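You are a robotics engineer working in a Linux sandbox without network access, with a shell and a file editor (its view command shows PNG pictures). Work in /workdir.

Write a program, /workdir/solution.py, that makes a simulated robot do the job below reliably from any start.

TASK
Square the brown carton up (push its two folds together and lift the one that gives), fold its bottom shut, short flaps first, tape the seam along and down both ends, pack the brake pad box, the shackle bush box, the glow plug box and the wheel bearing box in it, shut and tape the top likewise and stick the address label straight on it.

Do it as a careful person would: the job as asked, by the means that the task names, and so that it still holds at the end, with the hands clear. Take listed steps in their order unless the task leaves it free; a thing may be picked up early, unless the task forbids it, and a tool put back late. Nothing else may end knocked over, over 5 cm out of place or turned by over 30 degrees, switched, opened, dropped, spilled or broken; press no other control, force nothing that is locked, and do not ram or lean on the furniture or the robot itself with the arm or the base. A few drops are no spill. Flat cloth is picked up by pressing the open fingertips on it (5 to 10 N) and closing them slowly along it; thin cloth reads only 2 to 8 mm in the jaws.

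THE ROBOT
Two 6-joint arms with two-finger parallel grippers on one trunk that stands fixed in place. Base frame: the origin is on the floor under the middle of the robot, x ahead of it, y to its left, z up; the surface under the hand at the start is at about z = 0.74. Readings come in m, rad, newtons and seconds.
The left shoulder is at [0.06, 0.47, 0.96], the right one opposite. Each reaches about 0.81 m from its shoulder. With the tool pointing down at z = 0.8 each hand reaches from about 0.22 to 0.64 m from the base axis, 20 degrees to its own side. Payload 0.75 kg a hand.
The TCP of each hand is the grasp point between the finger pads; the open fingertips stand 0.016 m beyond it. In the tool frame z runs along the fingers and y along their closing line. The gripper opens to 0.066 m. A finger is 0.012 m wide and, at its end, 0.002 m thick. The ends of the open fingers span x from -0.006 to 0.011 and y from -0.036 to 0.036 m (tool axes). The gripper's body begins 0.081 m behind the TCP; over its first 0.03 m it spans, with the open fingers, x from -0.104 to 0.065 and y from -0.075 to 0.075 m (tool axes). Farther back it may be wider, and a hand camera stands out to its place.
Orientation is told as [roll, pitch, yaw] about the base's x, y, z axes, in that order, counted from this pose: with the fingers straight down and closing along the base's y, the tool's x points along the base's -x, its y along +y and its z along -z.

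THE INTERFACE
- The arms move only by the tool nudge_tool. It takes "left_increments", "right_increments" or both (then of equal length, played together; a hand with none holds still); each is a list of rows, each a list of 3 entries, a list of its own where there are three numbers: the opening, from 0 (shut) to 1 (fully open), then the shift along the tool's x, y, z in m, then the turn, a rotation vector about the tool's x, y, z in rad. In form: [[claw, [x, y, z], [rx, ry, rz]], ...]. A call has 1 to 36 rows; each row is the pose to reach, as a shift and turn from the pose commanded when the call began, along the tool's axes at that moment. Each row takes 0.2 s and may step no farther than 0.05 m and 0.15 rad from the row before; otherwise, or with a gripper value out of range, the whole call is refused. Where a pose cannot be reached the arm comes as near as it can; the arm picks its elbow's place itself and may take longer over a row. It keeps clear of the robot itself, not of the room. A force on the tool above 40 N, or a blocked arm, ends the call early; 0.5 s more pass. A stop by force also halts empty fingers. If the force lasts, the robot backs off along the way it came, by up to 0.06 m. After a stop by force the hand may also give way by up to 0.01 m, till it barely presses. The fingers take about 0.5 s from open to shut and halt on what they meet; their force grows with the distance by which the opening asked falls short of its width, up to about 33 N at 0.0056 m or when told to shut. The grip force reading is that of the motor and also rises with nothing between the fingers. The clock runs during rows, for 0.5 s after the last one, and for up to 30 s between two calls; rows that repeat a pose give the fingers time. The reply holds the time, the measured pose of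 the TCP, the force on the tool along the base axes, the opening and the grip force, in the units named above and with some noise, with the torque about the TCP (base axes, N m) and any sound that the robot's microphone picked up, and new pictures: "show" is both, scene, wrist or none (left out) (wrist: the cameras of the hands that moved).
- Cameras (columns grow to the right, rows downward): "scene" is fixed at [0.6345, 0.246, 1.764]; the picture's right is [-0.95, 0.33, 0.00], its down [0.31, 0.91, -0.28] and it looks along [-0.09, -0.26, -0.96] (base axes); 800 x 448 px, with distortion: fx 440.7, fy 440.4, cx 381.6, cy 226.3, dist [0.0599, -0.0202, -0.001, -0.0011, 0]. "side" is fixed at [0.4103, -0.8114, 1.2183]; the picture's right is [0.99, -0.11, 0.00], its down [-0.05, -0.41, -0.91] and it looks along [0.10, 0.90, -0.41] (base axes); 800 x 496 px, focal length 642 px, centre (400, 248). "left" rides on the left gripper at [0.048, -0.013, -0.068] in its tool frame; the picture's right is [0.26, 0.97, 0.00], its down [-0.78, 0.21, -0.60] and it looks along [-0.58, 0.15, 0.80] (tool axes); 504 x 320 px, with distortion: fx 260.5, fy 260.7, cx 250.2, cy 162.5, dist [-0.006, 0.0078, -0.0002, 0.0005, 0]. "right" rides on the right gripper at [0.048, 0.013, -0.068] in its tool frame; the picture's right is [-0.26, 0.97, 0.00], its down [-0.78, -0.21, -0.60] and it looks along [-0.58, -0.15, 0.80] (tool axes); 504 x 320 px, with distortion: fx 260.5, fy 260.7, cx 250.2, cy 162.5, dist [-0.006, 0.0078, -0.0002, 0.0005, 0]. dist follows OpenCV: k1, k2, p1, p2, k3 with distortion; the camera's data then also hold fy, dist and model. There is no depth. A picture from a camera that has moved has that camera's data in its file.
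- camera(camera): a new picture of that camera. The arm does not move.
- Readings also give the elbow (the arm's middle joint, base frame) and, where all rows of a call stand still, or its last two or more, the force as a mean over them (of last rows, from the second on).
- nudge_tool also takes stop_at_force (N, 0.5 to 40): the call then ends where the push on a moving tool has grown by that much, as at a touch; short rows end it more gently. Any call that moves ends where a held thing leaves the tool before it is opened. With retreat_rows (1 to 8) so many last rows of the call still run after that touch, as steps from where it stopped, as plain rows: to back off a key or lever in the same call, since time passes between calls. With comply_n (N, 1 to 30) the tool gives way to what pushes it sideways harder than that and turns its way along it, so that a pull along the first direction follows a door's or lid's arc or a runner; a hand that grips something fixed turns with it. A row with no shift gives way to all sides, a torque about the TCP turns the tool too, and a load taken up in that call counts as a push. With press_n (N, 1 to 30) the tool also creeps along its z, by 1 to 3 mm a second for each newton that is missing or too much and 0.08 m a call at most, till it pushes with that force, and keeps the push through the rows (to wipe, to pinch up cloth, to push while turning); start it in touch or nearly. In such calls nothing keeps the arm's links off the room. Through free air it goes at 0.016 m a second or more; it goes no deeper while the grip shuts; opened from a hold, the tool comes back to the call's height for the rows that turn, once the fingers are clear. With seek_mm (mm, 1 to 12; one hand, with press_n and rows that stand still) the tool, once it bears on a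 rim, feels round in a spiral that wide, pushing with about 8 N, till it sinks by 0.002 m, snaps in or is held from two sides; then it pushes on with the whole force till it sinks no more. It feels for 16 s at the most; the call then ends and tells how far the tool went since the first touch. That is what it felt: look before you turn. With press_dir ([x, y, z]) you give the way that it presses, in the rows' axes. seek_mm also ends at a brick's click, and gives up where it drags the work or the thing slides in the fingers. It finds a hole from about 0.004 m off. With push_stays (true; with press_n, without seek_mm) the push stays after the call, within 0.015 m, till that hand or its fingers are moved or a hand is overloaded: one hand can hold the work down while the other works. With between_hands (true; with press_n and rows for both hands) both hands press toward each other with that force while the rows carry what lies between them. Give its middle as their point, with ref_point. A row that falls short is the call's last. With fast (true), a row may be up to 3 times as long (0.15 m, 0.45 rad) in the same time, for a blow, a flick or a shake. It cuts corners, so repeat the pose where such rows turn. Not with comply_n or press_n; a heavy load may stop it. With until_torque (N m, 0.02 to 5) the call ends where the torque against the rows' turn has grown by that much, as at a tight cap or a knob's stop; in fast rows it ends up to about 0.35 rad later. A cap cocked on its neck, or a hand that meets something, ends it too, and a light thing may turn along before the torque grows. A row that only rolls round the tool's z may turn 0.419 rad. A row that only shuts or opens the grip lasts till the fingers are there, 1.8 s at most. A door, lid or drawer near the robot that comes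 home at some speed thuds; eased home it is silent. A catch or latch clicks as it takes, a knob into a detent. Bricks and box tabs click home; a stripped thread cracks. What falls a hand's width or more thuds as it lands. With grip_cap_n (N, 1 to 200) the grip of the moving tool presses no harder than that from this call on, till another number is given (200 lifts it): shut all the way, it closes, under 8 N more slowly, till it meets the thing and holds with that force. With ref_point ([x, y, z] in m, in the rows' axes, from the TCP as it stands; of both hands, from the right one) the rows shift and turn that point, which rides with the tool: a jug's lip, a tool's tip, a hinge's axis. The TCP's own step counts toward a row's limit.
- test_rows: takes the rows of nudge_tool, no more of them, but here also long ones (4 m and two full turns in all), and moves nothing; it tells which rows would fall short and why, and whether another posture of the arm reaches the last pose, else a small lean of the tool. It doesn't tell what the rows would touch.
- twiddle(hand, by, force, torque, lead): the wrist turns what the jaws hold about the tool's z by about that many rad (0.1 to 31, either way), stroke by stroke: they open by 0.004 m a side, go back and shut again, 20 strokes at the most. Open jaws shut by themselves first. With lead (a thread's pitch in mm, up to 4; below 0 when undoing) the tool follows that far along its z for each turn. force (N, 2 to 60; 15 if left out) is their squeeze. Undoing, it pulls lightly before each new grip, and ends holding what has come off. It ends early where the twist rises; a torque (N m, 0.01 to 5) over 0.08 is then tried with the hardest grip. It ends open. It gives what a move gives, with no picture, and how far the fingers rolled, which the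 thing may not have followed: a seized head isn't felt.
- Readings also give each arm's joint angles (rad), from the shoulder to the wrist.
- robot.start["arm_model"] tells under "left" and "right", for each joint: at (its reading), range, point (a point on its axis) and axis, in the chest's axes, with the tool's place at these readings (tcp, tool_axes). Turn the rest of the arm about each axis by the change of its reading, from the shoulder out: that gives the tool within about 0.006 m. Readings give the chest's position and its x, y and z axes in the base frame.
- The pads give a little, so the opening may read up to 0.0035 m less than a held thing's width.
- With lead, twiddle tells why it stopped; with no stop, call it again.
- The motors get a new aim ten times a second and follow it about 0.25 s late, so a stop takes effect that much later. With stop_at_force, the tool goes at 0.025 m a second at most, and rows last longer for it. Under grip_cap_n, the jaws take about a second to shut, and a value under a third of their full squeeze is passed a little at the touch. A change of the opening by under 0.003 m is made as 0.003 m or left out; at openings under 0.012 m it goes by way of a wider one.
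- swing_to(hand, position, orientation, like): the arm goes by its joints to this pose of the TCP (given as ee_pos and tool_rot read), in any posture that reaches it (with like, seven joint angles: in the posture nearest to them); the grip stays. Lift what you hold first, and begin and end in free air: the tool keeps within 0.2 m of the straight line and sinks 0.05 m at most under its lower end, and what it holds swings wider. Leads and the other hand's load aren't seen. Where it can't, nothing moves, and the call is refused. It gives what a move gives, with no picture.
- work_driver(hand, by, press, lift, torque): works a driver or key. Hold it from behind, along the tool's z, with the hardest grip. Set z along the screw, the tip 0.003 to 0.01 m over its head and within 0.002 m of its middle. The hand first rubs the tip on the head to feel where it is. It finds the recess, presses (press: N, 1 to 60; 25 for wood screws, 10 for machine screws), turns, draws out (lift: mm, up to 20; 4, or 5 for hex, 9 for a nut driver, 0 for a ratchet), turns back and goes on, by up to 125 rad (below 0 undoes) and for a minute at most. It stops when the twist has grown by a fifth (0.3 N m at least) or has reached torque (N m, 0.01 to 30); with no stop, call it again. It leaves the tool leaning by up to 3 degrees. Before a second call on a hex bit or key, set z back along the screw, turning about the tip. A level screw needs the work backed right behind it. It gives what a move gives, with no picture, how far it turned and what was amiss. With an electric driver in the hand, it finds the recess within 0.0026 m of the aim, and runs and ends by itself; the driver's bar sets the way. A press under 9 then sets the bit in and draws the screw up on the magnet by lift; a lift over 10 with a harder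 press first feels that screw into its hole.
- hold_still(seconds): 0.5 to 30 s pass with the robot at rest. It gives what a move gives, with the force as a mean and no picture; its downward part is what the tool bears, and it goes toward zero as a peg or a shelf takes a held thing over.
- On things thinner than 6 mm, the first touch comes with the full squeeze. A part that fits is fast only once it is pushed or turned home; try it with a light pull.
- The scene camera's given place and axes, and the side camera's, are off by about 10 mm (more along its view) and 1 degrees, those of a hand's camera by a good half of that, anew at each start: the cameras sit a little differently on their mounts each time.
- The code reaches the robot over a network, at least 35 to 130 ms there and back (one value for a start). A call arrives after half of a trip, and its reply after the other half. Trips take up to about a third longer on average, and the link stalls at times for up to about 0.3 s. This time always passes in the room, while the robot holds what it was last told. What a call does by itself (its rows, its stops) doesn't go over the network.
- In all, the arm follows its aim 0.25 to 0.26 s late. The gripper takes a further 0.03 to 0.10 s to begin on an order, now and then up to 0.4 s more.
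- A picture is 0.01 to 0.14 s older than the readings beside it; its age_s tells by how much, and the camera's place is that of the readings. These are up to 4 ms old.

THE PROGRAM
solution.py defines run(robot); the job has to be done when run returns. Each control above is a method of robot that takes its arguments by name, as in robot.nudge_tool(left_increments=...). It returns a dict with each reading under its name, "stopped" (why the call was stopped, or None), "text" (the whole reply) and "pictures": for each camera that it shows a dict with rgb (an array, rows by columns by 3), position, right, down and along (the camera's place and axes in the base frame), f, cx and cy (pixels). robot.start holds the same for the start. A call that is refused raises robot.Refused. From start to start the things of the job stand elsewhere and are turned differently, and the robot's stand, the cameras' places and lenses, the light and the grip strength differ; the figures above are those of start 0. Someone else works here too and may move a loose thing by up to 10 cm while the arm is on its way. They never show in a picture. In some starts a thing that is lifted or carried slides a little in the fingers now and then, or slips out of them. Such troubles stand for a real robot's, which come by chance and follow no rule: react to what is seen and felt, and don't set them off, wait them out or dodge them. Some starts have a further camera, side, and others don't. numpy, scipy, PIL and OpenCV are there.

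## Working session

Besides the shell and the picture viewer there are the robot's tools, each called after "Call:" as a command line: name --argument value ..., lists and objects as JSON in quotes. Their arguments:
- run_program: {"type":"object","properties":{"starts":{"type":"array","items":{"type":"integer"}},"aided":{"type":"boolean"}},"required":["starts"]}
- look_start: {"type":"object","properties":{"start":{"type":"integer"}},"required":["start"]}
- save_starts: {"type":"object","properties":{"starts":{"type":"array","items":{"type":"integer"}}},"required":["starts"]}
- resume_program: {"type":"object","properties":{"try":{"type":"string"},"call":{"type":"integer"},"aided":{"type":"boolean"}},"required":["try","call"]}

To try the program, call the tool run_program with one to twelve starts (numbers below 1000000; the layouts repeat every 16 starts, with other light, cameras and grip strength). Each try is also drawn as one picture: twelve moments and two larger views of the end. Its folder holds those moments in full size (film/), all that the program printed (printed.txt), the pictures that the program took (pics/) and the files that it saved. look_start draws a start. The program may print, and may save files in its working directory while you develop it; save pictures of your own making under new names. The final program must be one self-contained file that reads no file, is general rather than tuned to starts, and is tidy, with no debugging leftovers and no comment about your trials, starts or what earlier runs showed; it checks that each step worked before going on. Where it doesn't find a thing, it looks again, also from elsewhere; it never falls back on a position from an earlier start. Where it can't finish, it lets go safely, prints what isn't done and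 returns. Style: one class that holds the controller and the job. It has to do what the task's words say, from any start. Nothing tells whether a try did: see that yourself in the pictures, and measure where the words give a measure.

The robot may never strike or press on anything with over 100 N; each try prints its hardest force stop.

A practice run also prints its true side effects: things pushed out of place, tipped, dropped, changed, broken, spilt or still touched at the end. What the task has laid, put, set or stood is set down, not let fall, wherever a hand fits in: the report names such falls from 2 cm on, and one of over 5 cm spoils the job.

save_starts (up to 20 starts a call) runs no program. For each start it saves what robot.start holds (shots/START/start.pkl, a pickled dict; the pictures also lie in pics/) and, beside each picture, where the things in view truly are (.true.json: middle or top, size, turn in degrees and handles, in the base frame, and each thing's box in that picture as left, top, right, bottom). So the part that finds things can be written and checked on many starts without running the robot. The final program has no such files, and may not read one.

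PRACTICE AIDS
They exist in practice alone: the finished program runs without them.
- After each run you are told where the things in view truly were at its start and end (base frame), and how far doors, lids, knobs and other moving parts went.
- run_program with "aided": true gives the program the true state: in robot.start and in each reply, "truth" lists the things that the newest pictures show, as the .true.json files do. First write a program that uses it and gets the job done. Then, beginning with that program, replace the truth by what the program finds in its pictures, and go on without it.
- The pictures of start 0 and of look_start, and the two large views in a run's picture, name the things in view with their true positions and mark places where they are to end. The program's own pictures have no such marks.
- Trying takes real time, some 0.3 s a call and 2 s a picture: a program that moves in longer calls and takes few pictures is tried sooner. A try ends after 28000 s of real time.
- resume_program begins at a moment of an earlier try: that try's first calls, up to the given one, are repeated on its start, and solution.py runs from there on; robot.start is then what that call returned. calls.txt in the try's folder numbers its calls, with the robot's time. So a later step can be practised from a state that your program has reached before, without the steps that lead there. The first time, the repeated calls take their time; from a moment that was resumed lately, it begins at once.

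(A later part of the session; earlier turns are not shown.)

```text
truly, at the end (base frame, m): brown carton middle [0.374, -0.215, 0.792], turned 165.0 degrees; brake pad box middle [0.369, -0.133, 0.765], turned 76.0 degrees; brown carton inside top [0.395, -0.141, 0.748], turned 165.0 degrees; shackle bush box middle [0.419, -0.149, 0.766], turned -105.0 degrees; glow plug box middle [0.395, -0.139, 0.796], turned 75.0 degrees; wheel bearing box middle [0.393, -0.14, 0.819], turned 74.0 degrees; address label middle [0.402, -0.106, 0.845], turned -104.0 degrees; brown carton front top flap middle [0.384, -0.178, 0.843], turned to 90.1 degrees (shut 90.0, open 0.0); label feeder middle [0.449, 0.221, 0.777], turned -92.0 degrees; brown carton back top flap middle [0.403, -0.103, 0.843], turned to 90.3 degrees (shut 90.0, open 0.0); red tape gun middle [0.456, -0.477, 0.769], turned 3.0 degrees; brown carton left top flap middle [0.465, -0.16, 0.839], turned to 90.0 degrees (shut 90.0, open 0.0); brown carton right top flap middle [0.323, -0.12, 0.839], turned to 90.0 degrees (shut 90.0, open 0.0); brown carton back wall middle [0.413, -0.066, 0.792], turned to 90.9 degrees (shut 90.0, open 0.0); seventeen millimetre socket middle [0.317, -0.579, 0.76], turned -90.0 degrees; brown carton left wall middle [0.502, -0.17, 0.792], turned to 89.1 degrees (shut 90.0, open 0.0)
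truly, parts that move: brown carton left wall turns from 90 (shut) to 0 (open) degrees: 2 at the start, 2 to 135 on the way, 89.1 at the end; brown carton left bottom flap turns from 90 (shut) to 0 (open) degrees: 0 at the start, 0 to 155.7 on the way, 89.7 at the end; brown carton front bottom flap turns from 90 (shut) to 0 (open) degrees: 0 at the start, 0 to 90.4 on the way, 90 at the end; brown carton left top flap turns from 90 (shut) to 0 (open) degrees: 0 at the start, -1.4 to 158.6 on the way, 90 at the end; brown carton front top flap turns from 90 (shut) to 0 (open) degrees: 0 at the start, -103.2 to 90.3 on the way, 90.1 at the end; brown carton back wall turns from 90 (shut) to 0 (open) degrees: 178 at the start, 45 to 178 on the way, 90.9 at the end; brown carton back bottom flap turns from 90 (shut) to 0 (open) degrees: 0 at the start, -2.2 to 90.4 on the way, 90 at the end; brown carton back top flap turns from 90 (shut) to 0 (open) degrees: 0 at the start, -103.8 to 90.4 on the way, 90.3 at the end
The carton is packed, taped and labelled.

start 3010: the program ran to its end; ended at 1155 s after 554 calls; force stops 0; side effects: none; picture: runs/148_start3010/film.png
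truly, at the start (base frame, m): brown carton middle [0.391, -0.096, 0.742], turned -75.0 degrees; brake pad box middle [0.354, 0.12, 0.759], turned 17.0 degrees; brown carton inside top [0.348, -0.108, 0.818], turned -75.0 degrees; shackle bush box middle [0.574, 0.117, 0.76], turned 49.0 degrees; glow plug box middle [0.703, 0.2, 0.752], turned 140.0 degrees; wheel bearing box middle [0.458, 0.099, 0.751], turned -80.0 degrees; address label middle [0.413, 0.263, 0.815], turned -80.0 degrees; label feeder middle [0.439, 0.267, 0.777], turned -80.0 degrees; brown carton left bottom flap middle [0.3, -0.084, 0.748], turned to 0.0 degrees (shut 90.0, open 0.0); brown carton front bottom flap middle [0.305, -0.119, 0.742], turned to 0.0 degrees (shut 90.0, open 0.0); brown carton left wall middle [0.382, -0.062, 0.748], turned to 2.0 degrees (shut 90.0, open 0.0); brown carton back bottom flap middle [0.345, -0.264, 0.751], turned to 0.0 degrees (shut 90.0, open 0.0); brown carton back wall middle [0.43, -0.24, 0.751], turned to 178.0 degrees (shut 90.0, open 0.0); brown carton right bottom flap middle [0.358, -0.297, 0.744], turned to -0.0 degrees (shut 90.0, open 0.0); brown carton left top flap middle [0.463, -0.039, 0.748], turned to 0.0 degrees (shut 90.0, open 0.0); brown carton right wall middle [0.44, -0.274, 0.744], turned to 2.0 degrees (shut 90.0, open 0.0)
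truly, at the end (base frame, m): brown carton middle [0.367, -0.214, 0.792], turned 164.0 degrees; brake pad box middle [0.362, -0.135, 0.765], turned 75.0 degrees; brown carton inside top [0.389, -0.14, 0.748], turned 164.0 degrees; shackle bush box middle [0.415, -0.149, 0.766], turned 74.0 degrees; glow plug box middle [0.389, -0.139, 0.796], turned 74.0 degrees; wheel bearing box middle [0.388, -0.141, 0.819], turned -108.0 degrees; address label middle [0.398, -0.107, 0.845], turned -107.0 degrees; brown carton front top flap middle [0.378, -0.177, 0.843], turned to 90.2 degrees (shut 90.0, open 0.0); label feeder middle [0.439, 0.267, 0.777], turned -80.0 degrees; brown carton back top flap middle [0.398, -0.103, 0.843], turned to 90.3 degrees (shut 90.0, open 0.0); red tape gun middle [0.463, -0.434, 0.769], turned -3.0 degrees; brown carton left top flap middle [0.458, -0.161, 0.839], turned to 90.0 degrees (shut 90.0, open 0.0); brown carton right top flap middle [0.317, -0.119, 0.839], turned to 90.0 degrees (shut 90.0, open 0.0); seventeen millimetre socket middle [0.317, -0.529, 0.76], turned -90.0 degrees; brown carton back wall middle [0.409, -0.066, 0.792], turned to 90.8 degrees (shut 90.0, open 0.0); fifteen millimetre socket middle [0.317, -0.585, 0.76], turned -90.0 degrees
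truly, parts that move: brown carton left bottom flap turns from 90 (shut) to 0 (open) degrees: 0 at the start, 0 to 159.9 on the way, 89.7 at the end; brown carton front bottom flap turns from 90 (shut) to 0 (open) degrees: 0 at the start, 0 to 90.3 on the way, 90 at the end; brown carton left wall turns from 90 (shut) to 0 (open) degrees: 2 at the start, 2 to 135 on the way, 89.2 at the end; brown carton back bottom flap turns from 90 (shut) to 0 (open) degrees: 0 at the start, -2.1 to 90.4 on the way, 90 at the end; brown carton back wall turns from 90 (shut) to 0 (open) degrees: 178 at the start, 45 to 178 on the way, 90.8 at the end; brown carton right bottom flap turns from 90 (shut) to 0 (open) degrees: -0 at the start, -0 to 164.1 on the way, 89.7 at the end; brown carton left top flap turns from 90 (shut) to 0 (open) degrees: 0 at the start, -1.5 to 161.1 on the way, 90 at the end; brown carton right wall turns from 90 (shut) to 0 (open) degrees: 2 at the start, 2 to 135 on the way, 89.2 at the end
square the carton up: the fold did not give
tape the bottom: a move ended early: stopped in row 7 (right hand): the held thing left the tool; the commanded pose is now the measured one
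The carton is packed, taped and labelled.

start 4019: the program ran to its end; ended at 1187 s after 566 calls; force stops 0; side effects: none; picture: runs/148_start4019/film.png
truly, at the start (base frame, m): brown carton middle [0.374, -0.037, 0.742], turned -79.0 degrees; brake pad box middle [0.333, 0.178, 0.759], turned -92.0 degrees; brown carton inside top [0.33, -0.045, 0.818], turned -79.0 degrees; shackle bush box middle [0.56, 0.306, 0.76], turned 6.0 degrees; glow plug box middle [0.422, 0.184, 0.752], turned -77.0 degrees; wheel bearing box middle [0.589, 0.129, 0.751], turned -116.0 degrees; address label middle [0.334, 0.323, 0.815], turned -87.0 degrees; label feeder middle [0.36, 0.324, 0.777], turned -87.0 degrees; brown carton left bottom flap middle [0.284, -0.019, 0.748], turned to 0.0 degrees (shut 90.0, open 0.0); brown carton front bottom flap middle [0.287, -0.054, 0.742], turned to 0.0 degrees (shut 90.0, open 0.0); brown carton left wall middle [0.367, -0.002, 0.748], turned to 2.0 degrees (shut 90.0, open 0.0); brown carton back bottom flap middle [0.316, -0.201, 0.751], turned to 0.0 degrees (shut 90.0, open 0.0); brown carton left top flap middle [0.45, 0.015, 0.748], turned to 0.0 degrees (shut 90.0, open 0.0); brown carton back wall middle [0.403, -0.184, 0.751], turned to 178.0 degrees (shut 90.0, open 0.0); brown carton front top flap middle [0.461, -0.019, 0.742], turned to 0.0 degrees (shut 90.0, open 0.0); brown carton right bottom flap middle [0.327, -0.235, 0.744], turned to -0.0 degrees (shut 90.0, open 0.0)
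truly, at the end (base frame, m): brown carton middle [0.372, -0.213, 0.792], turned 165.0 degrees; brake pad box middle [0.367, -0.137, 0.765], turned -105.0 degrees; brown carton inside top [0.393, -0.139, 0.748], turned 165.0 degrees; shackle bush box middle [0.418, -0.149, 0.766], turned 76.0 degrees; glow plug box middle [0.395, -0.142, 0.796], turned 76.0 degrees; wheel bearing box middle [0.395, -0.144, 0.819], turned -106.0 degrees; address label middle [0.4, -0.105, 0.845], turned -105.0 degrees; brown carton front top flap middle [0.382, -0.177, 0.843], turned to 90.2 degrees (shut 90.0, open 0.0); brown carton back top flap middle [0.4, -0.101, 0.843], turned to 90.3 degrees (shut 90.0, open 0.0); red tape gun middle [0.459, -0.388, 0.769], turned 0.0 degrees; seventeen millimetre socket middle [0.317, -0.479, 0.76], turned -90.0 degrees; brown carton right top flap middle [0.321, -0.119, 0.839], turned to 90.0 degrees (shut 90.0, open 0.0); brown carton back wall middle [0.411, -0.065, 0.792], turned to 91.1 degrees (shut 90.0, open 0.0); brown carton left top flap middle [0.462, -0.159, 0.839], turned to 90.0 degrees (shut 90.0, open 0.0); label feeder middle [0.36, 0.324, 0.777], turned -87.0 degrees; fifteen millimetre socket middle [0.317, -0.535, 0.76], turned -90.0 degrees
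truly, parts that move: brown carton left bottom flap turns from 90 (shut) to 0 (open) degrees: 0 at the start, 0 to 164.6 on the way, 89.7 at the end; brown carton front bottom flap turns from 90 (shut) to 0 (open) degrees: 0 at the start, 0 to 90.4 on the way, 90 at the end; brown carton left wall turns from 90 (shut) to 0 (open) degrees: 2 at the start, 2 to 135 on the way, 88.9 at the end; brown carton back bottom flap turns from 90 (shut) to 0 (open) degrees: 0 at the start, -2 to 90.3 on the way, 90 at the end; brown carton left top flap turns from 90 (shut) to 0 (open) degrees: 0 at the start, -1.9 to 162.6 on the way, 90 at the end; brown carton back wall turns from 90 (shut) to 0 (open) degrees: 178 at the start, 45 to 178 on the way, 91.1 at the end; brown carton front top flap turns from 90 (shut) to 0 (open) degrees: 0 at the start, -104.5 to 90.3 on the way, 90.2 at the end; brown carton right bottom flap turns from 90 (shut) to 0 (open) degrees: -0 at the start, -0 to 166.6 on the way, 89.7 at the end
pack the wheel bearing box: a move ended early: stopped in row 6 (left hand): the held thing left the tool; the commanded pose is now the measured one
pack the wheel bearing box: the wheel bearing box is not in the jaws
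pack the wheel bearing box: a move ended early: stopped in row 5 (left hand): the held thing left the tool; the commanded pose is now the measured one
The carton is packed, taped and labelled.

start 5028: the program ran to its end; ended at 1107 s after 512 calls; force stops 0; side effects: none; picture: runs/148_start5028/film.png
truly, at the start (base frame, m): brown carton middle [0.402, -0.183, 0.742], turned -82.0 degrees; brake pad box middle [0.326, 0.013, 0.759], turned -175.0 degrees; brown carton inside top [0.358, -0.189, 0.818], turned -82.0 degrees; shackle bush box middle [0.609, -0.052, 0.76], turned -112.0 degrees; glow plug box middle [0.492, 0.014, 0.752], turned -80.0 degrees; wheel bearing box middle [0.518, 0.124, 0.751], turned -15.0 degrees; address label middle [0.339, 0.163, 0.815], turned -92.0 degrees; label feeder middle [0.365, 0.162, 0.777], turned -92.0 degrees; brown carton back wall middle [0.423, -0.331, 0.751], turned to 178.0 degrees (shut 90.0, open 0.0); brown carton back top flap middle [0.511, -0.319, 0.751], turned to 0.0 degrees (shut 90.0, open 0.0); brown carton right wall middle [0.428, -0.366, 0.744], turned to 2.0 degrees (shut 90.0, open 0.0); brown carton back bottom flap middle [0.336, -0.344, 0.751], turned to 0.0 degrees (shut 90.0, open 0.0); brown carton right bottom flap middle [0.344, -0.378, 0.744], turned to -0.0 degrees (shut 90.0, open 0.0); brown carton front top flap middle [0.49, -0.171, 0.742], turned to 0.0 degrees (shut 90.0, open 0.0); brown carton left wall middle [0.397, -0.148, 0.748], turned to 2.0 degrees (shut 90.0, open 0.0); brown carton front bottom flap middle [0.314, -0.196, 0.742], turned to 0.0 degrees (shut 90.0, open 0.0)
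truly, at the end (base frame, m): brown carton middle [0.372, -0.224, 0.792], turned 165.0 degrees; brake pad box middle [0.365, -0.142, 0.765], turned -104.0 degrees; brown carton inside top [0.392, -0.15, 0.748], turned 165.0 degrees; shackle bush box middle [0.414, -0.159, 0.766], turned -104.0 degrees; glow plug box middle [0.393, -0.15, 0.796], turned -104.0 degrees; wheel bearing box middle [0.39, -0.157, 0.819], turned -106.0 degrees; address label middle [0.396, -0.116, 0.845], turned -106.0 degrees; label feeder middle [0.365, 0.162, 0.777], turned -92.0 degrees; brown carton front top flap middle [0.382, -0.187, 0.843], turned to 90.1 degrees (shut 90.0, open 0.0); brown carton back top flap middle [0.399, -0.111, 0.843], turned to 90.3 degrees (shut 90.0, open 0.0); brown carton left top flap middle [0.461, -0.169, 0.839], turned to 90.0 degrees (shut 90.0, open 0.0); red tape gun middle [0.457, -0.528, 0.769], turned 3.0 degrees; brown carton right top flap middle [0.32, -0.129, 0.839], turned to 90.0 degrees (shut 90.0, open 0.0); brown carton back wall middle [0.409, -0.075, 0.792], turned to 91.4 degrees (shut 90.0, open 0.0); brown carton left wall middle [0.499, -0.178, 0.792], turned to 88.6 degrees (shut 90.0, open 0.0); brown carton right wall middle [0.283, -0.12, 0.792], turned to 88.6 degrees (shut 90.0, open 0.0)
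truly, parts that move: brown carton back wall turns from 90 (shut) to 0 (open) degrees: 178 at the start, 45 to 178 on the way, 91.4 at the end; brown carton back top flap turns from 90 (shut) to 0 (open) degrees: 0 at the start, -104.2 to 90.4 on the way, 90.3 at the end; brown carton right wall turns from 90 (shut) to 0 (open) degrees: 2 at the start, 2 to 135 on the way, 88.6 at the end; brown carton back bottom flap turns from 90 (shut) to 0 (open) degrees: 0 at the start, -1.5 to 90.4 on the way, 90 at the end; brown carton right bottom flap turns from 90 (shut) to 0 (open) degrees: -0 at the start, -0 to 164.5 on the way, 89.7 at the end; brown carton front top flap turns from 90 (shut) to 0 (open) degrees: 0 at the start, -106.1 to 90.3 on the way, 90.1 at the end; brown carton left wall turns from 90 (shut) to 0 (open) degrees: 2 at the start, 2 to 135 on the way, 88.6 at the end; brown carton front bottom flap turns from 90 (shut) to 0 (open) degrees: 0 at the start, 0 to 90.3 on the way, 90 at the end
pack the brake pad box: the brake pad box is not in the jaws
The carton is packed, taped and labelled.

start 6037: the program ran to its end; ended at 1147 s after 535 calls; force stops 0; side effects: none; picture: runs/148_start6037/film.png
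truly, at the start (base frame, m): brake pad box middle [0.365, 0.124, 0.759], turned 99.0 degrees; brown carton inside top [0.339, -0.104, 0.818], turned -74.0 degrees; shackle bush box middle [0.538, 0.132, 0.76], turned -28.0 degrees; glow plug box middle [0.633, 0.225, 0.752], turned -169.0 degrees; wheel bearing box middle [0.31, 0.249, 0.751], turned -165.0 degrees; address label middle [0.43, 0.261, 0.815], turned -78.0 degrees; label feeder middle [0.455, 0.266, 0.777], turned -78.0 degrees; brown carton left bottom flap middle [0.291, -0.081, 0.748], turned to 0.0 degrees (shut 90.0, open 0.0); brown carton front bottom flap middle [0.296, -0.116, 0.742], turned to 0.0 degrees (shut 90.0, open 0.0); brown carton left wall middle [0.372, -0.058, 0.748], turned to 2.0 degrees (shut 90.0, open 0.0); brown carton back bottom flap middle [0.337, -0.26, 0.751], turned to 0.0 degrees (shut 90.0, open 0.0); brown carton back wall middle [0.422, -0.236, 0.751], turned to 178.0 degrees (shut 90.0, open 0.0); brown carton left top flap middle [0.454, -0.035, 0.748], turned to 0.0 degrees (shut 90.0, open 0.0); brown carton front top flap middle [0.467, -0.068, 0.742], turned to 0.0 degrees (shut 90.0, open 0.0); brown carton right bottom flap middle [0.35, -0.293, 0.744], turned to -0.0 degrees (shut 90.0, open 0.0); brown carton right wall middle [0.432, -0.27, 0.744], turned to 2.0 degrees (shut 90.0, open 0.0)
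truly, at the end (base frame, m): brown carton middle [0.374, -0.213, 0.792], turned 164.0 degrees; brake pad box middle [0.367, -0.134, 0.765], turned -104.0 degrees; brown carton inside top [0.395, -0.139, 0.748], turned 164.0 degrees; shackle bush box middle [0.418, -0.147, 0.766], turned 76.0 degrees; glow plug box middle [0.393, -0.14, 0.796], turned 76.0 degrees; wheel bearing box middle [0.393, -0.142, 0.819], turned 164.0 degrees; address label middle [0.401, -0.107, 0.845], turned -106.0 degrees; brown carton front top flap middle [0.385, -0.176, 0.843], turned to 90.2 degrees (shut 90.0, open 0.0); brown carton back top flap middle [0.402, -0.101, 0.843], turned to 90.3 degrees (shut 90.0, open 0.0); red tape gun middle [0.456, -0.422, 0.769], turned 10.0 degrees; label feeder middle [0.455, 0.266, 0.777], turned -78.0 degrees; brown carton right top flap middle [0.323, -0.117, 0.839], turned to 90.0 degrees (shut 90.0, open 0.0); brown carton back wall middle [0.413, -0.064, 0.792], turned to 91.8 degrees (shut 90.0, open 0.0); seventeen millimetre socket middle [0.317, -0.529, 0.76], turned -90.0 degrees; brown carton left top flap middle [0.464, -0.16, 0.839], turned to 90.0 degrees (shut 90.0, open 0.0); fifteen millimetre socket middle [0.317, -0.585, 0.76], turned -90.0 degrees
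truly, parts that move: brown carton left bottom flap turns from 90 (shut) to 0 (open) degrees: 0 at the start, 0 to 161.3 on the way, 89.7 at the end; brown carton front bottom flap turns from 90 (shut) to 0 (open) degrees: 0 at the start, 0 to 90.3 on the way, 90 at the end; brown carton left wall turns from 90 (shut) to 0 (open) degrees: 2 at the start, 2 to 135 on the way, 88.2 at the end; brown carton back bottom flap turns from 90 (shut) to 0 (open) degrees: 0 at the start, -2.1 to 90.3 on the way, 90 at the end; brown carton back wall turns from 90 (shut) to 0 (open) degrees: 178 at the start, 45 to 178 on the way, 91.8 at the end; brown carton left top flap turns from 90 (shut) to 0 (open) degrees: 0 at the start, -0.4 to 156.8 on the way, 90 at the end; brown carton front top flap turns from 90 (shut) to 0 (open) degrees: 0 at the start, -105.3 to 90.3 on the way, 90.2 at the end; brown carton right bottom flap turns from 90 (shut) to 0 (open) degrees: -0 at the start, -0 to 160.2 on the way, 89.7 at the end
pack the shackle bush box: a move ended early: stopped in row 6 (left hand): the held thing left the tool; the commanded pose is now the measured one
The carton is packed, taped and labelled.

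start 7046: the program ran to its end; ended at 1088 s after 509 calls; force stops 0; side effects: none; picture: runs/148_start7046/film.png
truly, at the start (base frame, m): brown carton middle [0.344, -0.082, 0.742], turned -79.0 degrees; brake pad box middle [0.355, 0.109, 0.759], turned -88.0 degrees; brown carton inside top [0.3, -0.09, 0.818], turned -79.0 degrees; shackle bush box middle [0.519, 0.257, 0.76], turned 124.0 degrees; glow plug box middle [0.548, 0.129, 0.752], turned 42.0 degrees; wheel bearing box middle [0.438, 0.112, 0.751], turned -83.0 degrees; address label middle [0.335, 0.249, 0.815], turned -62.0 degrees; label feeder middle [0.358, 0.261, 0.777], turned -62.0 degrees; brown carton left bottom flap middle [0.254, -0.063, 0.748], turned to 0.0 degrees (shut 90.0, open 0.0); brown carton front bottom flap middle [0.256, -0.099, 0.742], turned to 0.0 degrees (shut 90.0, open 0.0); brown carton left wall middle [0.337, -0.047, 0.748], turned to 2.0 degrees (shut 90.0, open 0.0); brown carton back bottom flap middle [0.285, -0.246, 0.751], turned to 0.0 degrees (shut 90.0, open 0.0); brown carton back wall middle [0.372, -0.229, 0.751], turned to 178.0 degrees (shut 90.0, open 0.0); brown carton left top flap middle [0.42, -0.031, 0.748], turned to 0.0 degrees (shut 90.0, open 0.0); brown carton front top flap middle [0.431, -0.065, 0.742], turned to 0.0 degrees (shut 90.0, open 0.0); brown carton right bottom flap middle [0.296, -0.279, 0.744], turned to -0.0 degrees (shut 90.0, open 0.0)
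truly, at the end (base frame, m): brown carton middle [0.37, -0.213, 0.792], turned 164.0 degrees; brake pad box middle [0.363, -0.136, 0.765], turned -105.0 degrees; brown carton inside top [0.391, -0.139, 0.748], turned 164.0 degrees; shackle bush box middle [0.416, -0.15, 0.766], turned -105.0 degrees; glow plug box middle [0.39, -0.14, 0.796], turned 75.0 degrees; wheel bearing box middle [0.388, -0.141, 0.819], turned -108.0 degrees; address label middle [0.397, -0.105, 0.845], turned -107.0 degrees; red tape gun middle [0.408, -0.433, 0.769], turned -5.0 degrees; brown carton front top flap middle [0.38, -0.176, 0.843], turned to 90.1 degrees (shut 90.0, open 0.0); label feeder middle [0.358, 0.261, 0.777], turned -62.0 degrees; brown carton back top flap middle [0.399, -0.101, 0.843], turned to 90.3 degrees (shut 90.0, open 0.0); brown carton right top flap middle [0.319, -0.118, 0.839], turned to 90.0 degrees (shut 90.0, open 0.0); brown carton left top flap middle [0.46, -0.159, 0.839], turned to 90.0 degrees (shut 90.0, open 0.0); brown carton back wall middle [0.409, -0.064, 0.792], turned to 91.1 degrees (shut 90.0, open 0.0); seventeen millimetre socket middle [0.267, -0.529, 0.76], turned -90.0 degrees; brown carton right wall middle [0.282, -0.108, 0.792], turned to 88.9 degrees (shut 90.0, open 0.0)
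truly, parts that move: brown carton left bottom flap turns from 90 (shut) to 0 (open) degrees: 0 at the start, 0 to 157.1 on the way, 89.7 at the end; brown carton front bottom flap turns from 90 (shut) to 0 (open) degrees: 0 at the start, 0 to 90.3 on the way, 90 at the end; brown carton left wall turns from 90 (shut) to 0 (open) degrees: 2 at the start, 2 to 135 on the way, 88.9 at the end; brown carton back bottom flap turns from 90 (shut) to 0 (open) degrees: 0 at the start, -2.4 to 90.3 on the way, 90 at the end; brown carton back wall turns from 90 (shut) to 0 (open) degrees: 178 at the start, 45 to 178 on the way, 91.1 at the end; brown carton left top flap turns from 90 (shut) to 0 (open) degrees: 0 at the start, -1.5 to 159.9 on the way, 90 at the end; brown carton front top flap turns from 90 (shut) to 0 (open) degrees: 0 at the start, -103.1 to 90.3 on the way, 90.1 at the end; brown carton right bottom flap turns from 90 (shut) to 0 (open) degrees: -0 at the start, -0 to 164.1 on the way, 89.7 at the end
The carton is packed, taped and labelled.

start 8055: the program ran to its end; ended at 1183 s after 549 calls; force stops 0; side effects: none; picture: runs/148_start8055/film.png
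truly, at the start (base frame, m): brown carton middle [0.496, -0.006, 0.742], turned -101.0 degrees; brake pad box middle [0.371, 0.172, 0.759], turned -77.0 degrees; brown carton inside top [0.453, 0.002, 0.818], turned -101.0 degrees; shackle bush box middle [0.588, 0.324, 0.76], turned -97.0 degrees; glow plug box middle [0.359, 0.32, 0.752], turned 81.0 degrees; wheel bearing box middle [0.529, 0.172, 0.751], turned -86.0 degrees; address label middle [0.44, 0.314, 0.815], turned -88.0 degrees; brown carton back bottom flap middle [0.381, -0.137, 0.751], turned to 0.0 degrees (shut 90.0, open 0.0); brown carton right bottom flap middle [0.379, -0.172, 0.744], turned to -0.0 degrees (shut 90.0, open 0.0); brown carton front bottom flap middle [0.409, 0.01, 0.742], turned to 0.0 degrees (shut 90.0, open 0.0); brown carton back wall middle [0.469, -0.154, 0.751], turned to 178.0 degrees (shut 90.0, open 0.0); brown carton left bottom flap middle [0.419, 0.044, 0.748], turned to 0.0 degrees (shut 90.0, open 0.0); brown carton left wall middle [0.503, 0.028, 0.748], turned to 2.0 degrees (shut 90.0, open 0.0); label feeder middle [0.466, 0.315, 0.777], turned -88.0 degrees; brown carton back top flap middle [0.556, -0.17, 0.751], turned to 0.0 degrees (shut 90.0, open 0.0); brown carton front top flap middle [0.584, -0.023, 0.742], turned to 0.0 degrees (shut 90.0, open 0.0)
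truly, at the end (base frame, m): brown carton middle [0.384, -0.212, 0.792], turned 165.0 degrees; brake pad box middle [0.379, -0.134, 0.765], turned 75.0 degrees; brown carton inside top [0.403, -0.138, 0.748], turned 165.0 degrees; shackle bush box middle [0.429, -0.15, 0.766], turned 76.0 degrees; glow plug box middle [0.408, -0.141, 0.796], turned 75.0 degrees; wheel bearing box middle [0.402, -0.14, 0.819], turned -18.0 degrees; address label middle [0.41, -0.104, 0.845], turned -105.0 degrees; brown carton front top flap middle [0.394, -0.175, 0.843], turned to 90.2 degrees (shut 90.0, open 0.0); brown carton back top flap middle [0.413, -0.1, 0.843], turned to 90.3 degrees (shut 90.0, open 0.0); seventeen millimetre socket middle [0.367, -0.479, 0.76], turned -90.0 degrees; brown carton right top flap middle [0.332, -0.119, 0.839], turned to 90.0 degrees (shut 90.0, open 0.0); fifteen millimetre socket middle [0.367, -0.535, 0.76], turned -90.0 degrees; brown carton back wall middle [0.423, -0.064, 0.792], turned to 90.3 degrees (shut 90.0, open 0.0); red tape gun middle [0.514, -0.385, 0.769], turned 0.0 degrees; brown carton left top flap middle [0.474, -0.157, 0.839], turned to 90.0 degrees (shut 90.0, open 0.0); label feeder middle [0.466, 0.315, 0.777], turned -88.0 degrees
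truly, parts that move: brown carton back bottom flap turns from 90 (shut) to 0 (open) degrees: 0 at the start, -2.2 to 90.3 on the way, 90 at the end; brown carton right bottom flap turns from 90 (shut) to 0 (open) degrees: -0 at the start, -0 to 161.7 on the way, 89.7 at the end; brown carton front bottom flap turns from 90 (shut) to 0 (open) degrees: 0 at the start, -0.1 to 90.4 on the way, 90 at the end; brown carton back wall turns from 90 (shut) to 0 (open) degrees: 178 at the start, 45 to 178 on the way, 90.3 at the end; brown carton left bottom flap turns from 90 (shut) to 0 (open) degrees: 0 at the start, 0 to 158.2 on the way, 89.7 at the end; brown carton left wall turns from 90 (shut) to 0 (open) degrees: 2 at the start, 2 to 135 on the way, 89.7 at the end; brown carton back top flap turns from 90 (shut) to 0 (open) degrees: 0 at the start, -103.8 to 90.3 on the way, 90.3 at the end; brown carton front top flap turns from 90 (shut) to 0 (open) degrees: 0 at the start, -103.9 to 90.3 on the way, 90.2 at the end
pack the glow plug box: it found no way there; nothing moved
pack the glow plug box: the glow plug box is not where it was
The carton is packed, taped and labelled.
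```

```bash
cd /workdir; cat src/90_job.py; grep -n "def find_box\|def find_boxes\|def surroundings\|def box_found" src/*.py; tail -40 runs/148_start173/calls.txt | cut -c1-110; ls runs/148_start173/pics | grep png | tail -22 | tr '\n' ' '
```

```text
    # ---- The job

    def square_up(self):
        def room(place):
            w = goal(place + 0.115 * Y, tool(slant(Y, 24), -Y), by=NAIL)
            return np.vstack([footprint(place, 0, 0.25, LONG), w.p + hand_points(0) @ w.R.T])

        self.open_flat(self.find_lying(), self.roomiest([np.array([0.455, y, TABLE]) for y in (-0.13, -0.145, -0.16, -0.175)], room))

    def fold_bottom_ends(self):
        self.fold_pair(self.see_carton(), LONG / 2, UPTURNED - 0.0045, 0, 100, 4)
        self.park()
        carton = self.see_carton()
        for h, lean in (("left", 20), ("right", 10)):
            out = SIDE[h] * rot_z(wrap(carton.yaw, np.pi / 2)) @ Y
            self.crease(h, at_height(carton.centre, UPTURNED - 0.0045) + LONG / 2 * out, out, SIDE[h] * np.cross(Z, out), lean)
            self.park(h)

    def fold_top_ends(self):
        carton = self.see_carton()
        for end in (1, -1):
            self.fold_short_top(carton, end * rot_z(carton.yaw) @ X)

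    def fold_sides(self):
        """If it has to be done again, the flap that lies lower goes first, and its hand holds the carton down."""
        carton = self.centred()
        right, left = carton.flaps["long"]
        first = ("right" if right > left else "left") if self.attempt else None
        self.fold_pair(carton, SHORT / 2, carton.rim, min(right, left, 0), 90, 6, first)

    def tape(self):
        carton = self.centred()
        self.take_gun(self.ready_gun())
        self.measure_gun(carton)
        self.hold_flaps(carton)
        self.run_tape(carton)
        self.put_gun_back()
        self.go("left", shifted(self.aim["left"], 0.06 * Z + 0.04 * Y))

    def turn_over(self):
        def room(place):
            low = [self.flip_goal("right", place, *pose) for pose in ((0.853, 0, 0, 12, 0.008), (0.803, 0, -180, -12))]
            low.append(self.flip_goal("left", place, 0.803, 0, 0, 50, 0.02))
            return np.vstack([footprint(place, 0, LONG + 0.04, SHORT)] + [w.p + hand_points(OPENING * w.grip) @ w.R.T for w in low])

        places = [np.array([self.spot[0], -0.12 + aside, TABLE]) for aside in sorted(np.arange(-0.04, 0.041, 0.01), key=abs)]
        self.flip(self.see_carton(), self.roomiest(places, room))

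    def packing_place(self):
        places = [np.array([self.spot[0], y, TABLE]) for y in (-0.24, -0.22, -0.2, -0.18)]
        return self.roomiest(places, lambda place: footprint(place, 0, LONG, SHORT + 0.02))

    def pack(self, name):
        if self.attempt:
            self.boxes[name] = self.find_box(name)
        if not (self.move_box(name) or self.move_box(name)):
            raise RuntimeError(f"the {name} is not within the right hand's reach yet")

    def put_label(self):
        carton = self.see_carton()
        self.begin({"left": [watching(self.label.centre, Y, 0, 0.28)]}, hold=1)
        self.label = self.find_label()
        self.take_label(self.label)
        self.stick_label(carton)

    def stands(self, rim, place, yaw, play=1):
        carton = self.find_carton(rim, place, yaw)
        return np.linalg.norm(carton.centre - place) < 0.025 * play and abs(carton.yaw - yaw) < rad(7) * play

    def steps(self):
        """What is to be done, how it is done, and how to see that it is."""
        def shut(side, fold_ends, folded):
            return [(f"fold the {side}'s short flaps", fold_ends, partial(self.has_flaps, "short", 60, 180)),
                    (f"fold the {side}'s long flaps", self.fold_sides, partial(self.has_flaps, "long", folded, 180)),
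                    (f"tape the {side}", self.tape, lambda: not self.gun_out and self.is_taped())]

        bottom = shut("bottom", self.fold_bottom_ends, 33)
        bottom.insert(1, ("turn the carton lengthwise", lambda: self.turn_standing(self.see_carton(), SKEW, self.spot),
                          lambda: self.stands(UPTURNED, self.spot, SKEW)))
        return [("look the table over", self.survey, lambda: self.spot is not None),
                ("square the carton up", self.square_up, lambda: self.find_lying().shear > rad(75)),
                ("stand the carton on its top", lambda: self.stand_up(self.find_lying(), self.spot),
                 lambda: self.stands(UPTURNED, self.spot, np.pi / 2, 3) and np.median(np.abs(self.carton.row[4:])) < rad(30)),
                *bottom,
                ("turn the carton over", self.turn_over, self.is_upright),
                ("spread the top's long flaps", lambda: self.spread(self.see_carton()), partial(self.has_flaps, "long", -180, -30)),
                ("make room for packing", lambda: self.drag(self.see_carton(), self.packing_place(), 0),
                 lambda: self.stands(RIM, self.packing_place(), 0, 1.5)),
                *[(f"pack the {name}", partial(self.pack, name), partial(self.is_packed, name)) for name in BOXES],
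                ("bring the carton back", lambda: self.drag(self.see_carton(), self.spot, SKEW), lambda: self.stands(RIM, self.spot, SKEW)),
                *shut("top", self.fold_top_ends, 25),
                ("stick the label on", self.put_label, self.is_labelled)]

    def withdraw(self):
        """Sets down what the hands hold and takes them clear of the work."""
        troubles = RuntimeError, self.robot.Refused
        with suppress(*troubles):
            if self.load["right"] and self.holds("right", 0.024):
                rise = max(self.carton.rim + 0.09 - self.where("right", self.load["right"].point)[2], 0) * Z
                self.go("right", *[self.within_reach("right", shifted(self.aim["right"], shift)) for shift in (rise, rise - 0.05 * Y)])
                self.put_gun_back()
            if self.carried and self.holds(self.carried.hand, self.carried.width):
                self.set_down(self.carried.hand, *self.carried.back)
        self.carried = self.load["right"] = None
        for h in HANDS:
            with suppress(*troubles):
                self.grip(h, min(1, (self.opening(h) + 0.012) / OPENING), grip_cap_n=200)
            with suppress(*troubles):
                back = shifted(self.aim[h], -0.025 * self.aim[h].R[:, 2])
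                self.go(h, *[self.within_reach(h, shifted(back, rise * max(0, 1.02 - back.p[2]) * Z)) for rise in (0, 0.3, 0.6, 1)])
        with suppress(*troubles):
            self.park()

    def accomplish(self, task, act, done):
        """Does a step, again if it does not show as done; tells whether it does in the end."""
        for self.attempt in range(6):
            try:
                act()
                self.park()
            except (RuntimeError, self.robot.Refused) as trouble:
                print(f"{task}: {trouble}")
                self.withdraw()
            with suppress(RuntimeError, self.robot.Refused):
                if done():
                    return True
        return False

    def work(self):
        steps = self.steps()
        while steps and self.accomplish(*steps[0]):
            steps.pop(0)
        print("Not done: " + ", ".join(task for task, _, _ in steps) if steps else "The carton is packed, taped and labelled.")


def run(robot):
    CartonJob(robot).work()
src/30_vision.py:184:def box_found(found):
src/50_find.py:65:    def find_box(self, name, views=None):
src/50_find.py:150:    def surroundings(self, but=None):
327 680.8 s nudge_tool
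328 682.2 s nudge_tool
329 683.6 s nudge_tool
330 685.0 s nudge_tool
331 686.2 s nudge_tool
332 686.3 s camera
333 686.4 s camera
334 686.5 s camera
335 690.5 s nudge_tool
336 692.0 s nudge_tool
337 693.4 s nudge_tool
338 694.8 s nudge_tool
339 696.0 s nudge_tool
340 696.1 s camera
341 696.2 s camera
342 696.3 s camera
343 700.6 s nudge_tool
344 702.0 s nudge_tool
345 703.4 s nudge_tool
346 704.8 s nudge_tool
347 706.0 s nudge_tool
348 706.0 s camera
349 706.1 s camera
350 706.2 s camera
351 710.2 s nudge_tool
352 711.5 s nudge_tool
353 712.9 s nudge_tool
354 714.3 s nudge_tool
355 715.5 s nudge_tool
356 715.6 s camera
357 715.7 s camera
358 715.8 s camera
359 719.9 s nudge_tool
360 721.3 s nudge_tool
361 722.7 s nudge_tool
362 724.1 s nudge_tool
363 725.3 s nudge_tool
364 725.6 s camera
365 725.7 s camera
366 725.8 s camera
341_left.png 342_right.png 343_scene.png 347_left.png 356_left.png 357_right.png 358_scene.png 364_left.png 365_right.png 366_scene.png 372_left.png 373_right.png 374_scene.png 380_left.png 381_right.png 382_scene.png 388_left.png 389_right.png 390_scene.png 396_left.png 397_right.png 398_scene.png 
```

View /workdir/runs/148_start173/film.png

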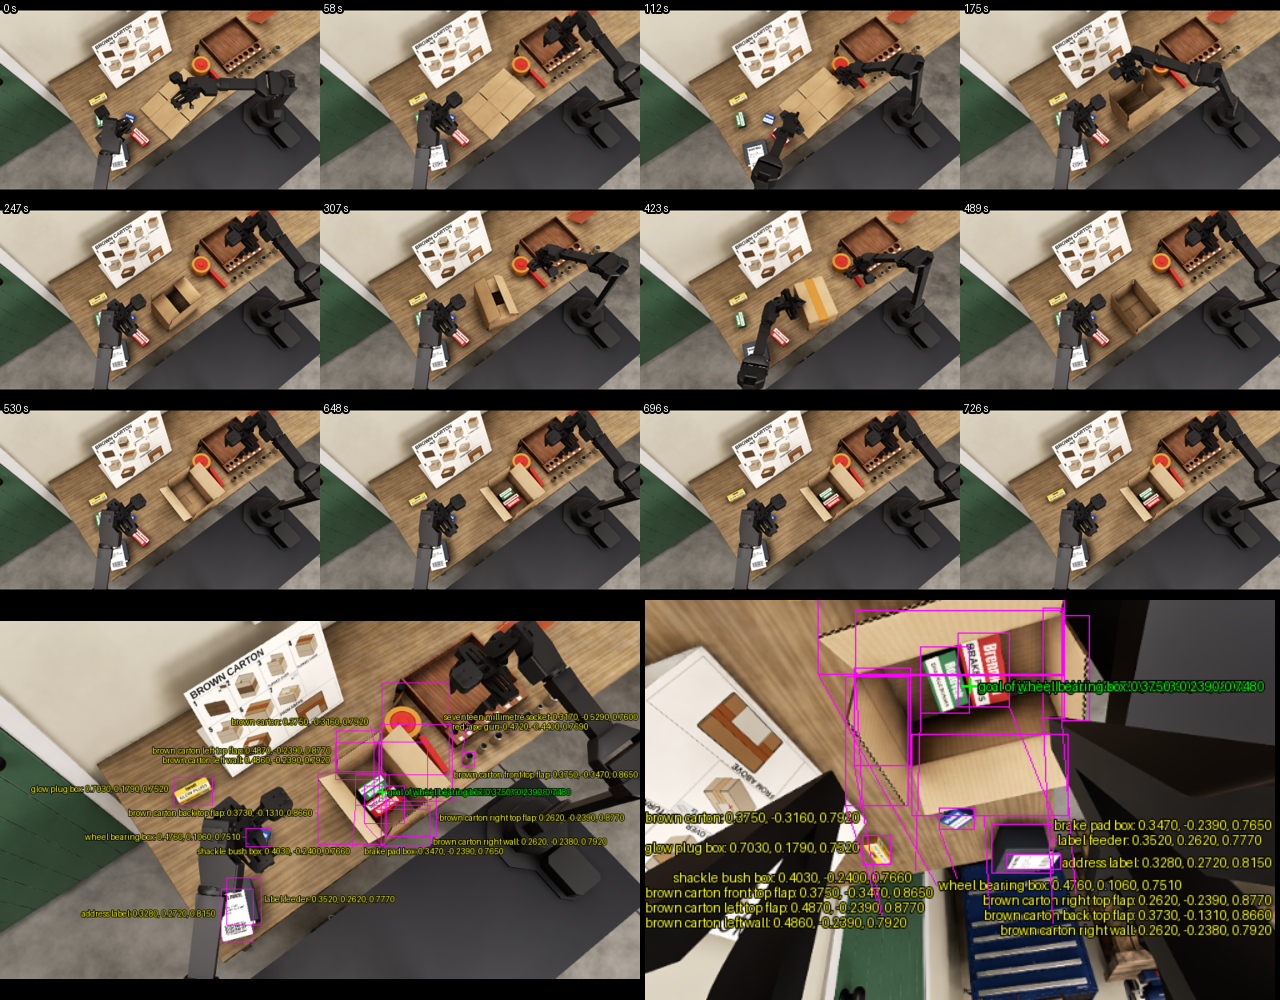

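```bash
cd /workdir && sed -n 55,185p src/50_find.py; sed -n 176,200p src/30_vision.py; grep -n "BOXES\|^TIP\|^NAIL\|SLOTS\|^SHOULDER\|^OPENING" src/00_head.py
```

```text
        return self.find_carton(self.carton.rim, self.carton.centre, self.carton.yaw, views)

    def has_flaps(self, kind, least, most):
        """Whether both flaps of a kind stand within these angles; if they do not seem to, it looks from other sides as well."""
        def within(carton):
            return all(least < angle < most for angle in carton.flaps[kind])

        top = at_height(self.carton.centre, self.carton.rim)
        return within(self.see_carton()) or within(self.see_carton(self.look(*HANDS) + self.look_round(top, 35)))

    def find_box(self, name, views=None):
        """A box on the table, first near where it last was; it lies flat unless another face fits clearly better."""
        def search(views, middle, spread):
            rough, finds = fit(views, partial(colour_patch, size=sizes[0], colour=colour), middle[:2], spread, 1500), []
            while len(finds) < 3 and not any(found.quality > 0.75 for found in finds):
                model = partial(lying_box, size=sizes[len(finds)], colour=colour)
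                finds.append(fit(views, model, [*rough.row, 0, TABLE], [0.04, 0.04, 1.7, 0], 600))
            return max(finds, key=lambda found: found.quality + 0.08 * (found is finds[0]))

        sizes, colour = np.array(BOXES[name])[[[0, 1, 2], [0, 2, 1], [1, 2, 0]]], BOX_COLOURS[name]
        areas = [(np.array([0.49, 0.08, TABLE]), [0.29, 0.36])]
        if name in self.boxes:
            areas.insert(0, (self.boxes[name].centre, [0.13, 0.13]))
        searches = [partial(search, middle=middle, spread=spread) for middle, spread in areas]
        return box_found(self.seek(name, searches, areas[0][0], 0.72, views))

    def find_gun(self):
        """The tape gun, lying on its side plate with its nose ahead, or else in whatever way it has fallen."""
        def search(views):
            finds = [fit(views, fallen_gun, [0.45, -0.44, 0, rad(dip), rad(tilt)], [0.22, 0.24, 3.4, rad(play), rad(8)], 6000)
                     for dip, play, tilt in ((0, 6, 0), (0, 8, 180), (-20, 8, -90), (48, 10, -90), (-6, 8, 90))]
            return max(finds, key=lambda found: found.score)

        area = np.array([0.47, -0.45, 0.76])
        self.begin({"right": [watching(area, -Y, 0, 0.42)]}, hold=1)
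        gun = fit(self.look(), lying_gun, [0.38, -0.45, 0], [0.15, 0.22, 0.5], 3000)
        gun.handle, gun.axes = at_height(gun.row, TABLE + 0.029), rot_z(gun.row[2])
        if gun.quality < 0.75:
            gun = self.seek("tape gun", [search], area, 0.75, self.look() + self.look_round(area, 35) + self.look_round(area, -25))
            gun.handle, gun.axes = (part[0] for part in resting_gun(gun.row[None]))
        gun.centre, gun.yaw = at_height(gun.handle, TABLE), wrap(gun.row[2], 2 * np.pi)
        return gun

    def find_label(self, views=None):
        label = self.seek("label", [partial(fit, model=lying_label, start=[0.4, 0.24, 0], spread=[0.19, 0.22, 0.8], crowd=4000)],
                          np.array([0.4, 0.24, TABLE]), 0.75, views)
        label.centre, label.yaw = at_height(label.row, TABLE + FEEDER[2]), label.row[2]
        return label

    def is_taped(self):
        """Whether tape runs all along the seam and down both ends, as far as any camera can see them."""
        carton = self.see_carton()
        (e, n, _), top = rot_z(carton.yaw).T, at_height(carton.centre, carton.rim + 0.002)
        views = self.look() + self.look_round(top, 45)
        seam = tape_contrast(views, top + np.outer(np.linspace(-0.1, 0.1, 11), e), Z, n).max(0)
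        tails = [tape_contrast(views, top + (LONG / 2 + 0.002) * out - np.outer([0.02, 0.028, 0.036], Z), out, n).max()
                 for out in (e, -e)]
        return (np.ma.hstack([seam, *tails]) > 0.22).filled(True).all()

    def is_upright(self):
        """The shut, upturned carton has the same outline as the upright one, but shows its tape."""
        carton = self.find_carton(RIM, self.spot, 0)
        e, n, _ = rot_z(carton.yaw).T
        seam = at_height(carton.centre, UPTURNED) + np.outer(np.linspace(-0.08, 0.08, 5), e)
        if tape_contrast(self.look(), seam, Z, n).mean(1).min() > 0.3:
            carton.rim = UPTURNED
        return carton.rim == RIM

    def is_packed(self, name):
        carton = self.see_carton()
        along, height = SLOTS[name]
        start = [*(carton.centre + along * rot_z(carton.yaw) @ X)[:2], carton.yaw + np.pi / 2, FLOOR + height]
        found = fit(self.look(), partial(lying_box, size=np.array(BOXES[name]), colour=BOX_COLOURS[name]), start, [0.06, 0.04, 1.6, 0.01])
        return found.shares[BOX_COLOURS[name]] > 0.25

    def is_labelled(self):
        carton = self.see_carton()
        found = fit(self.look(), stuck_label, [*carton.centre[:2], carton.yaw], [0.06, 0.06, 0.6])
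        return found.shares["white"] > 0.5 and abs(found.row[2] - carton.yaw) < rad(10)

    def survey(self):
        """Calibrates, finds everything that the job needs and chooses where to work."""
        views = self.calibrate()
        self.edge = fit(views, table_edge, [0.26], [0.08], 100).row[0]
        views = [view for view in views if view.name in ("left", "scene")]
        self.label = self.find_label(views)
        self.boxes = {name: self.find_box(name, views) for name in BOXES}
        self.gun_rest = self.find_gun()
        self.choose_spot()

    def choose_spot(self):
        ahead = np.clip(self.edge + 0.103 - SPOT[0], 0, 0.01)
        self.spot = self.roomiest([SPOT + [ahead, 0.6 * ahead - aside, 0] for aside in (0, 0.01, 0.02)], lambda place: np.vstack(
            [footprint(place, yaw, LONG, SHORT) for yaw in (np.pi / 2, np.pi / 4, SKEW)]))

    def surroundings(self, but=None):
        """What stands near the work, as blocks."""
        axes = rot_z(self.label.yaw)
        feeder = block(at_height(self.label.centre, TABLE) + 0.014 * axes[:, 0], axes, [0.142, 0.12, 0.152])
        platform = block([0, 0, 0.79], np.eye(3), [0.36, 1.2, 0.08])
        return [box for name, box in self.boxes.items() if name != but] + gun_blocks(self.gun_rest) + [feeder, platform]

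    def roomiest(self, places, points):
        """The first place where `points(place)` keep well clear of the surroundings, else the best one."""
        blocks = self.surroundings()
        return max(places, key=lambda place: min(clearance(points(place), blocks), 0.02))

def lying_box(rows, size, colour):
    """Rows: x, y, yaw and the height of the box's underside."""
    along = heading(rows[:, 2])
    end = np.c_[rows[:, :2], rows[:, 3] + size[2] / 2] - size[0] / 2 * along
    points = placed(rows, grid((-0.45, 0.45, 7), (-0.43, 0.43, 5), (0.1, 0.92, 3)) * size, 0) + rows[:, None, 3:] * Z
    return sleeve(end, size[1] * np.cross(Z, along), size[2] * Z, size[0] * along), {colour: points, colour + " white": points}


def box_found(found):
    """The block that a fit of lying_box stands for."""
    size = found.model.keywords["size"]
    return SimpleNamespace(**vars(found), **vars(block(at_height(found.row, found.row[3] + size[2] / 2), rot_z(found.row[2]), size)))


def disc(centre, radii, heights, count=14):
    return np.array([[centre[0] + r * np.cos(a), centre[1] + r * np.sin(a), z]
                     for r in radii for z in heights for a in np.arange(count) * 2 * np.pi / count + 100 * (r + z)])


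def lying_gun(rows):
    """Rows: x, y and yaw of the handle's middle."""
    points = {"red": np.vstack([grid((-0.057, 0.064, 8), (-0.01, 0.01, 2), (-0.014, 0.014, 2)), disc(ROLL, (0.02, 0.033), [0.024])]),
              "orange": disc(ROLL, (0.041, 0.051), [0.024]), "dark": disc(ROLLER, (0.004, 0.008), [0.025], 4)}
    return None, {colour: placed(rows, points[colour], TABLE + 0.029) for colour in points}

23:SHOULDER = {h: np.array([0.06, 0.47 * SIDE[h], 0.96]) for h in HANDS}
28:OPENING = 0.066
29:TIP = np.array([0.00475, 0, 0.016])  # middle of the fingers' ends, tool axes
30:NAIL = np.array([0.0095, 0, 0.016])  # their edge on the camera's side
38:SHOULDER_TORQUE = 9.0  # about the upright axis; with more the arm counts as blocked
59:BOXES = {"brake pad box": (0.1, 0.052, 0.038), "shackle bush box": (0.08, 0.044, 0.04),
61:BOX_COLOURS = dict(zip(BOXES, ("red", "green", "yellow", "blue")))
72:SLOTS = {"brake pad box": (-0.027, 0), "shackle bush box": (0.031, 0),
```

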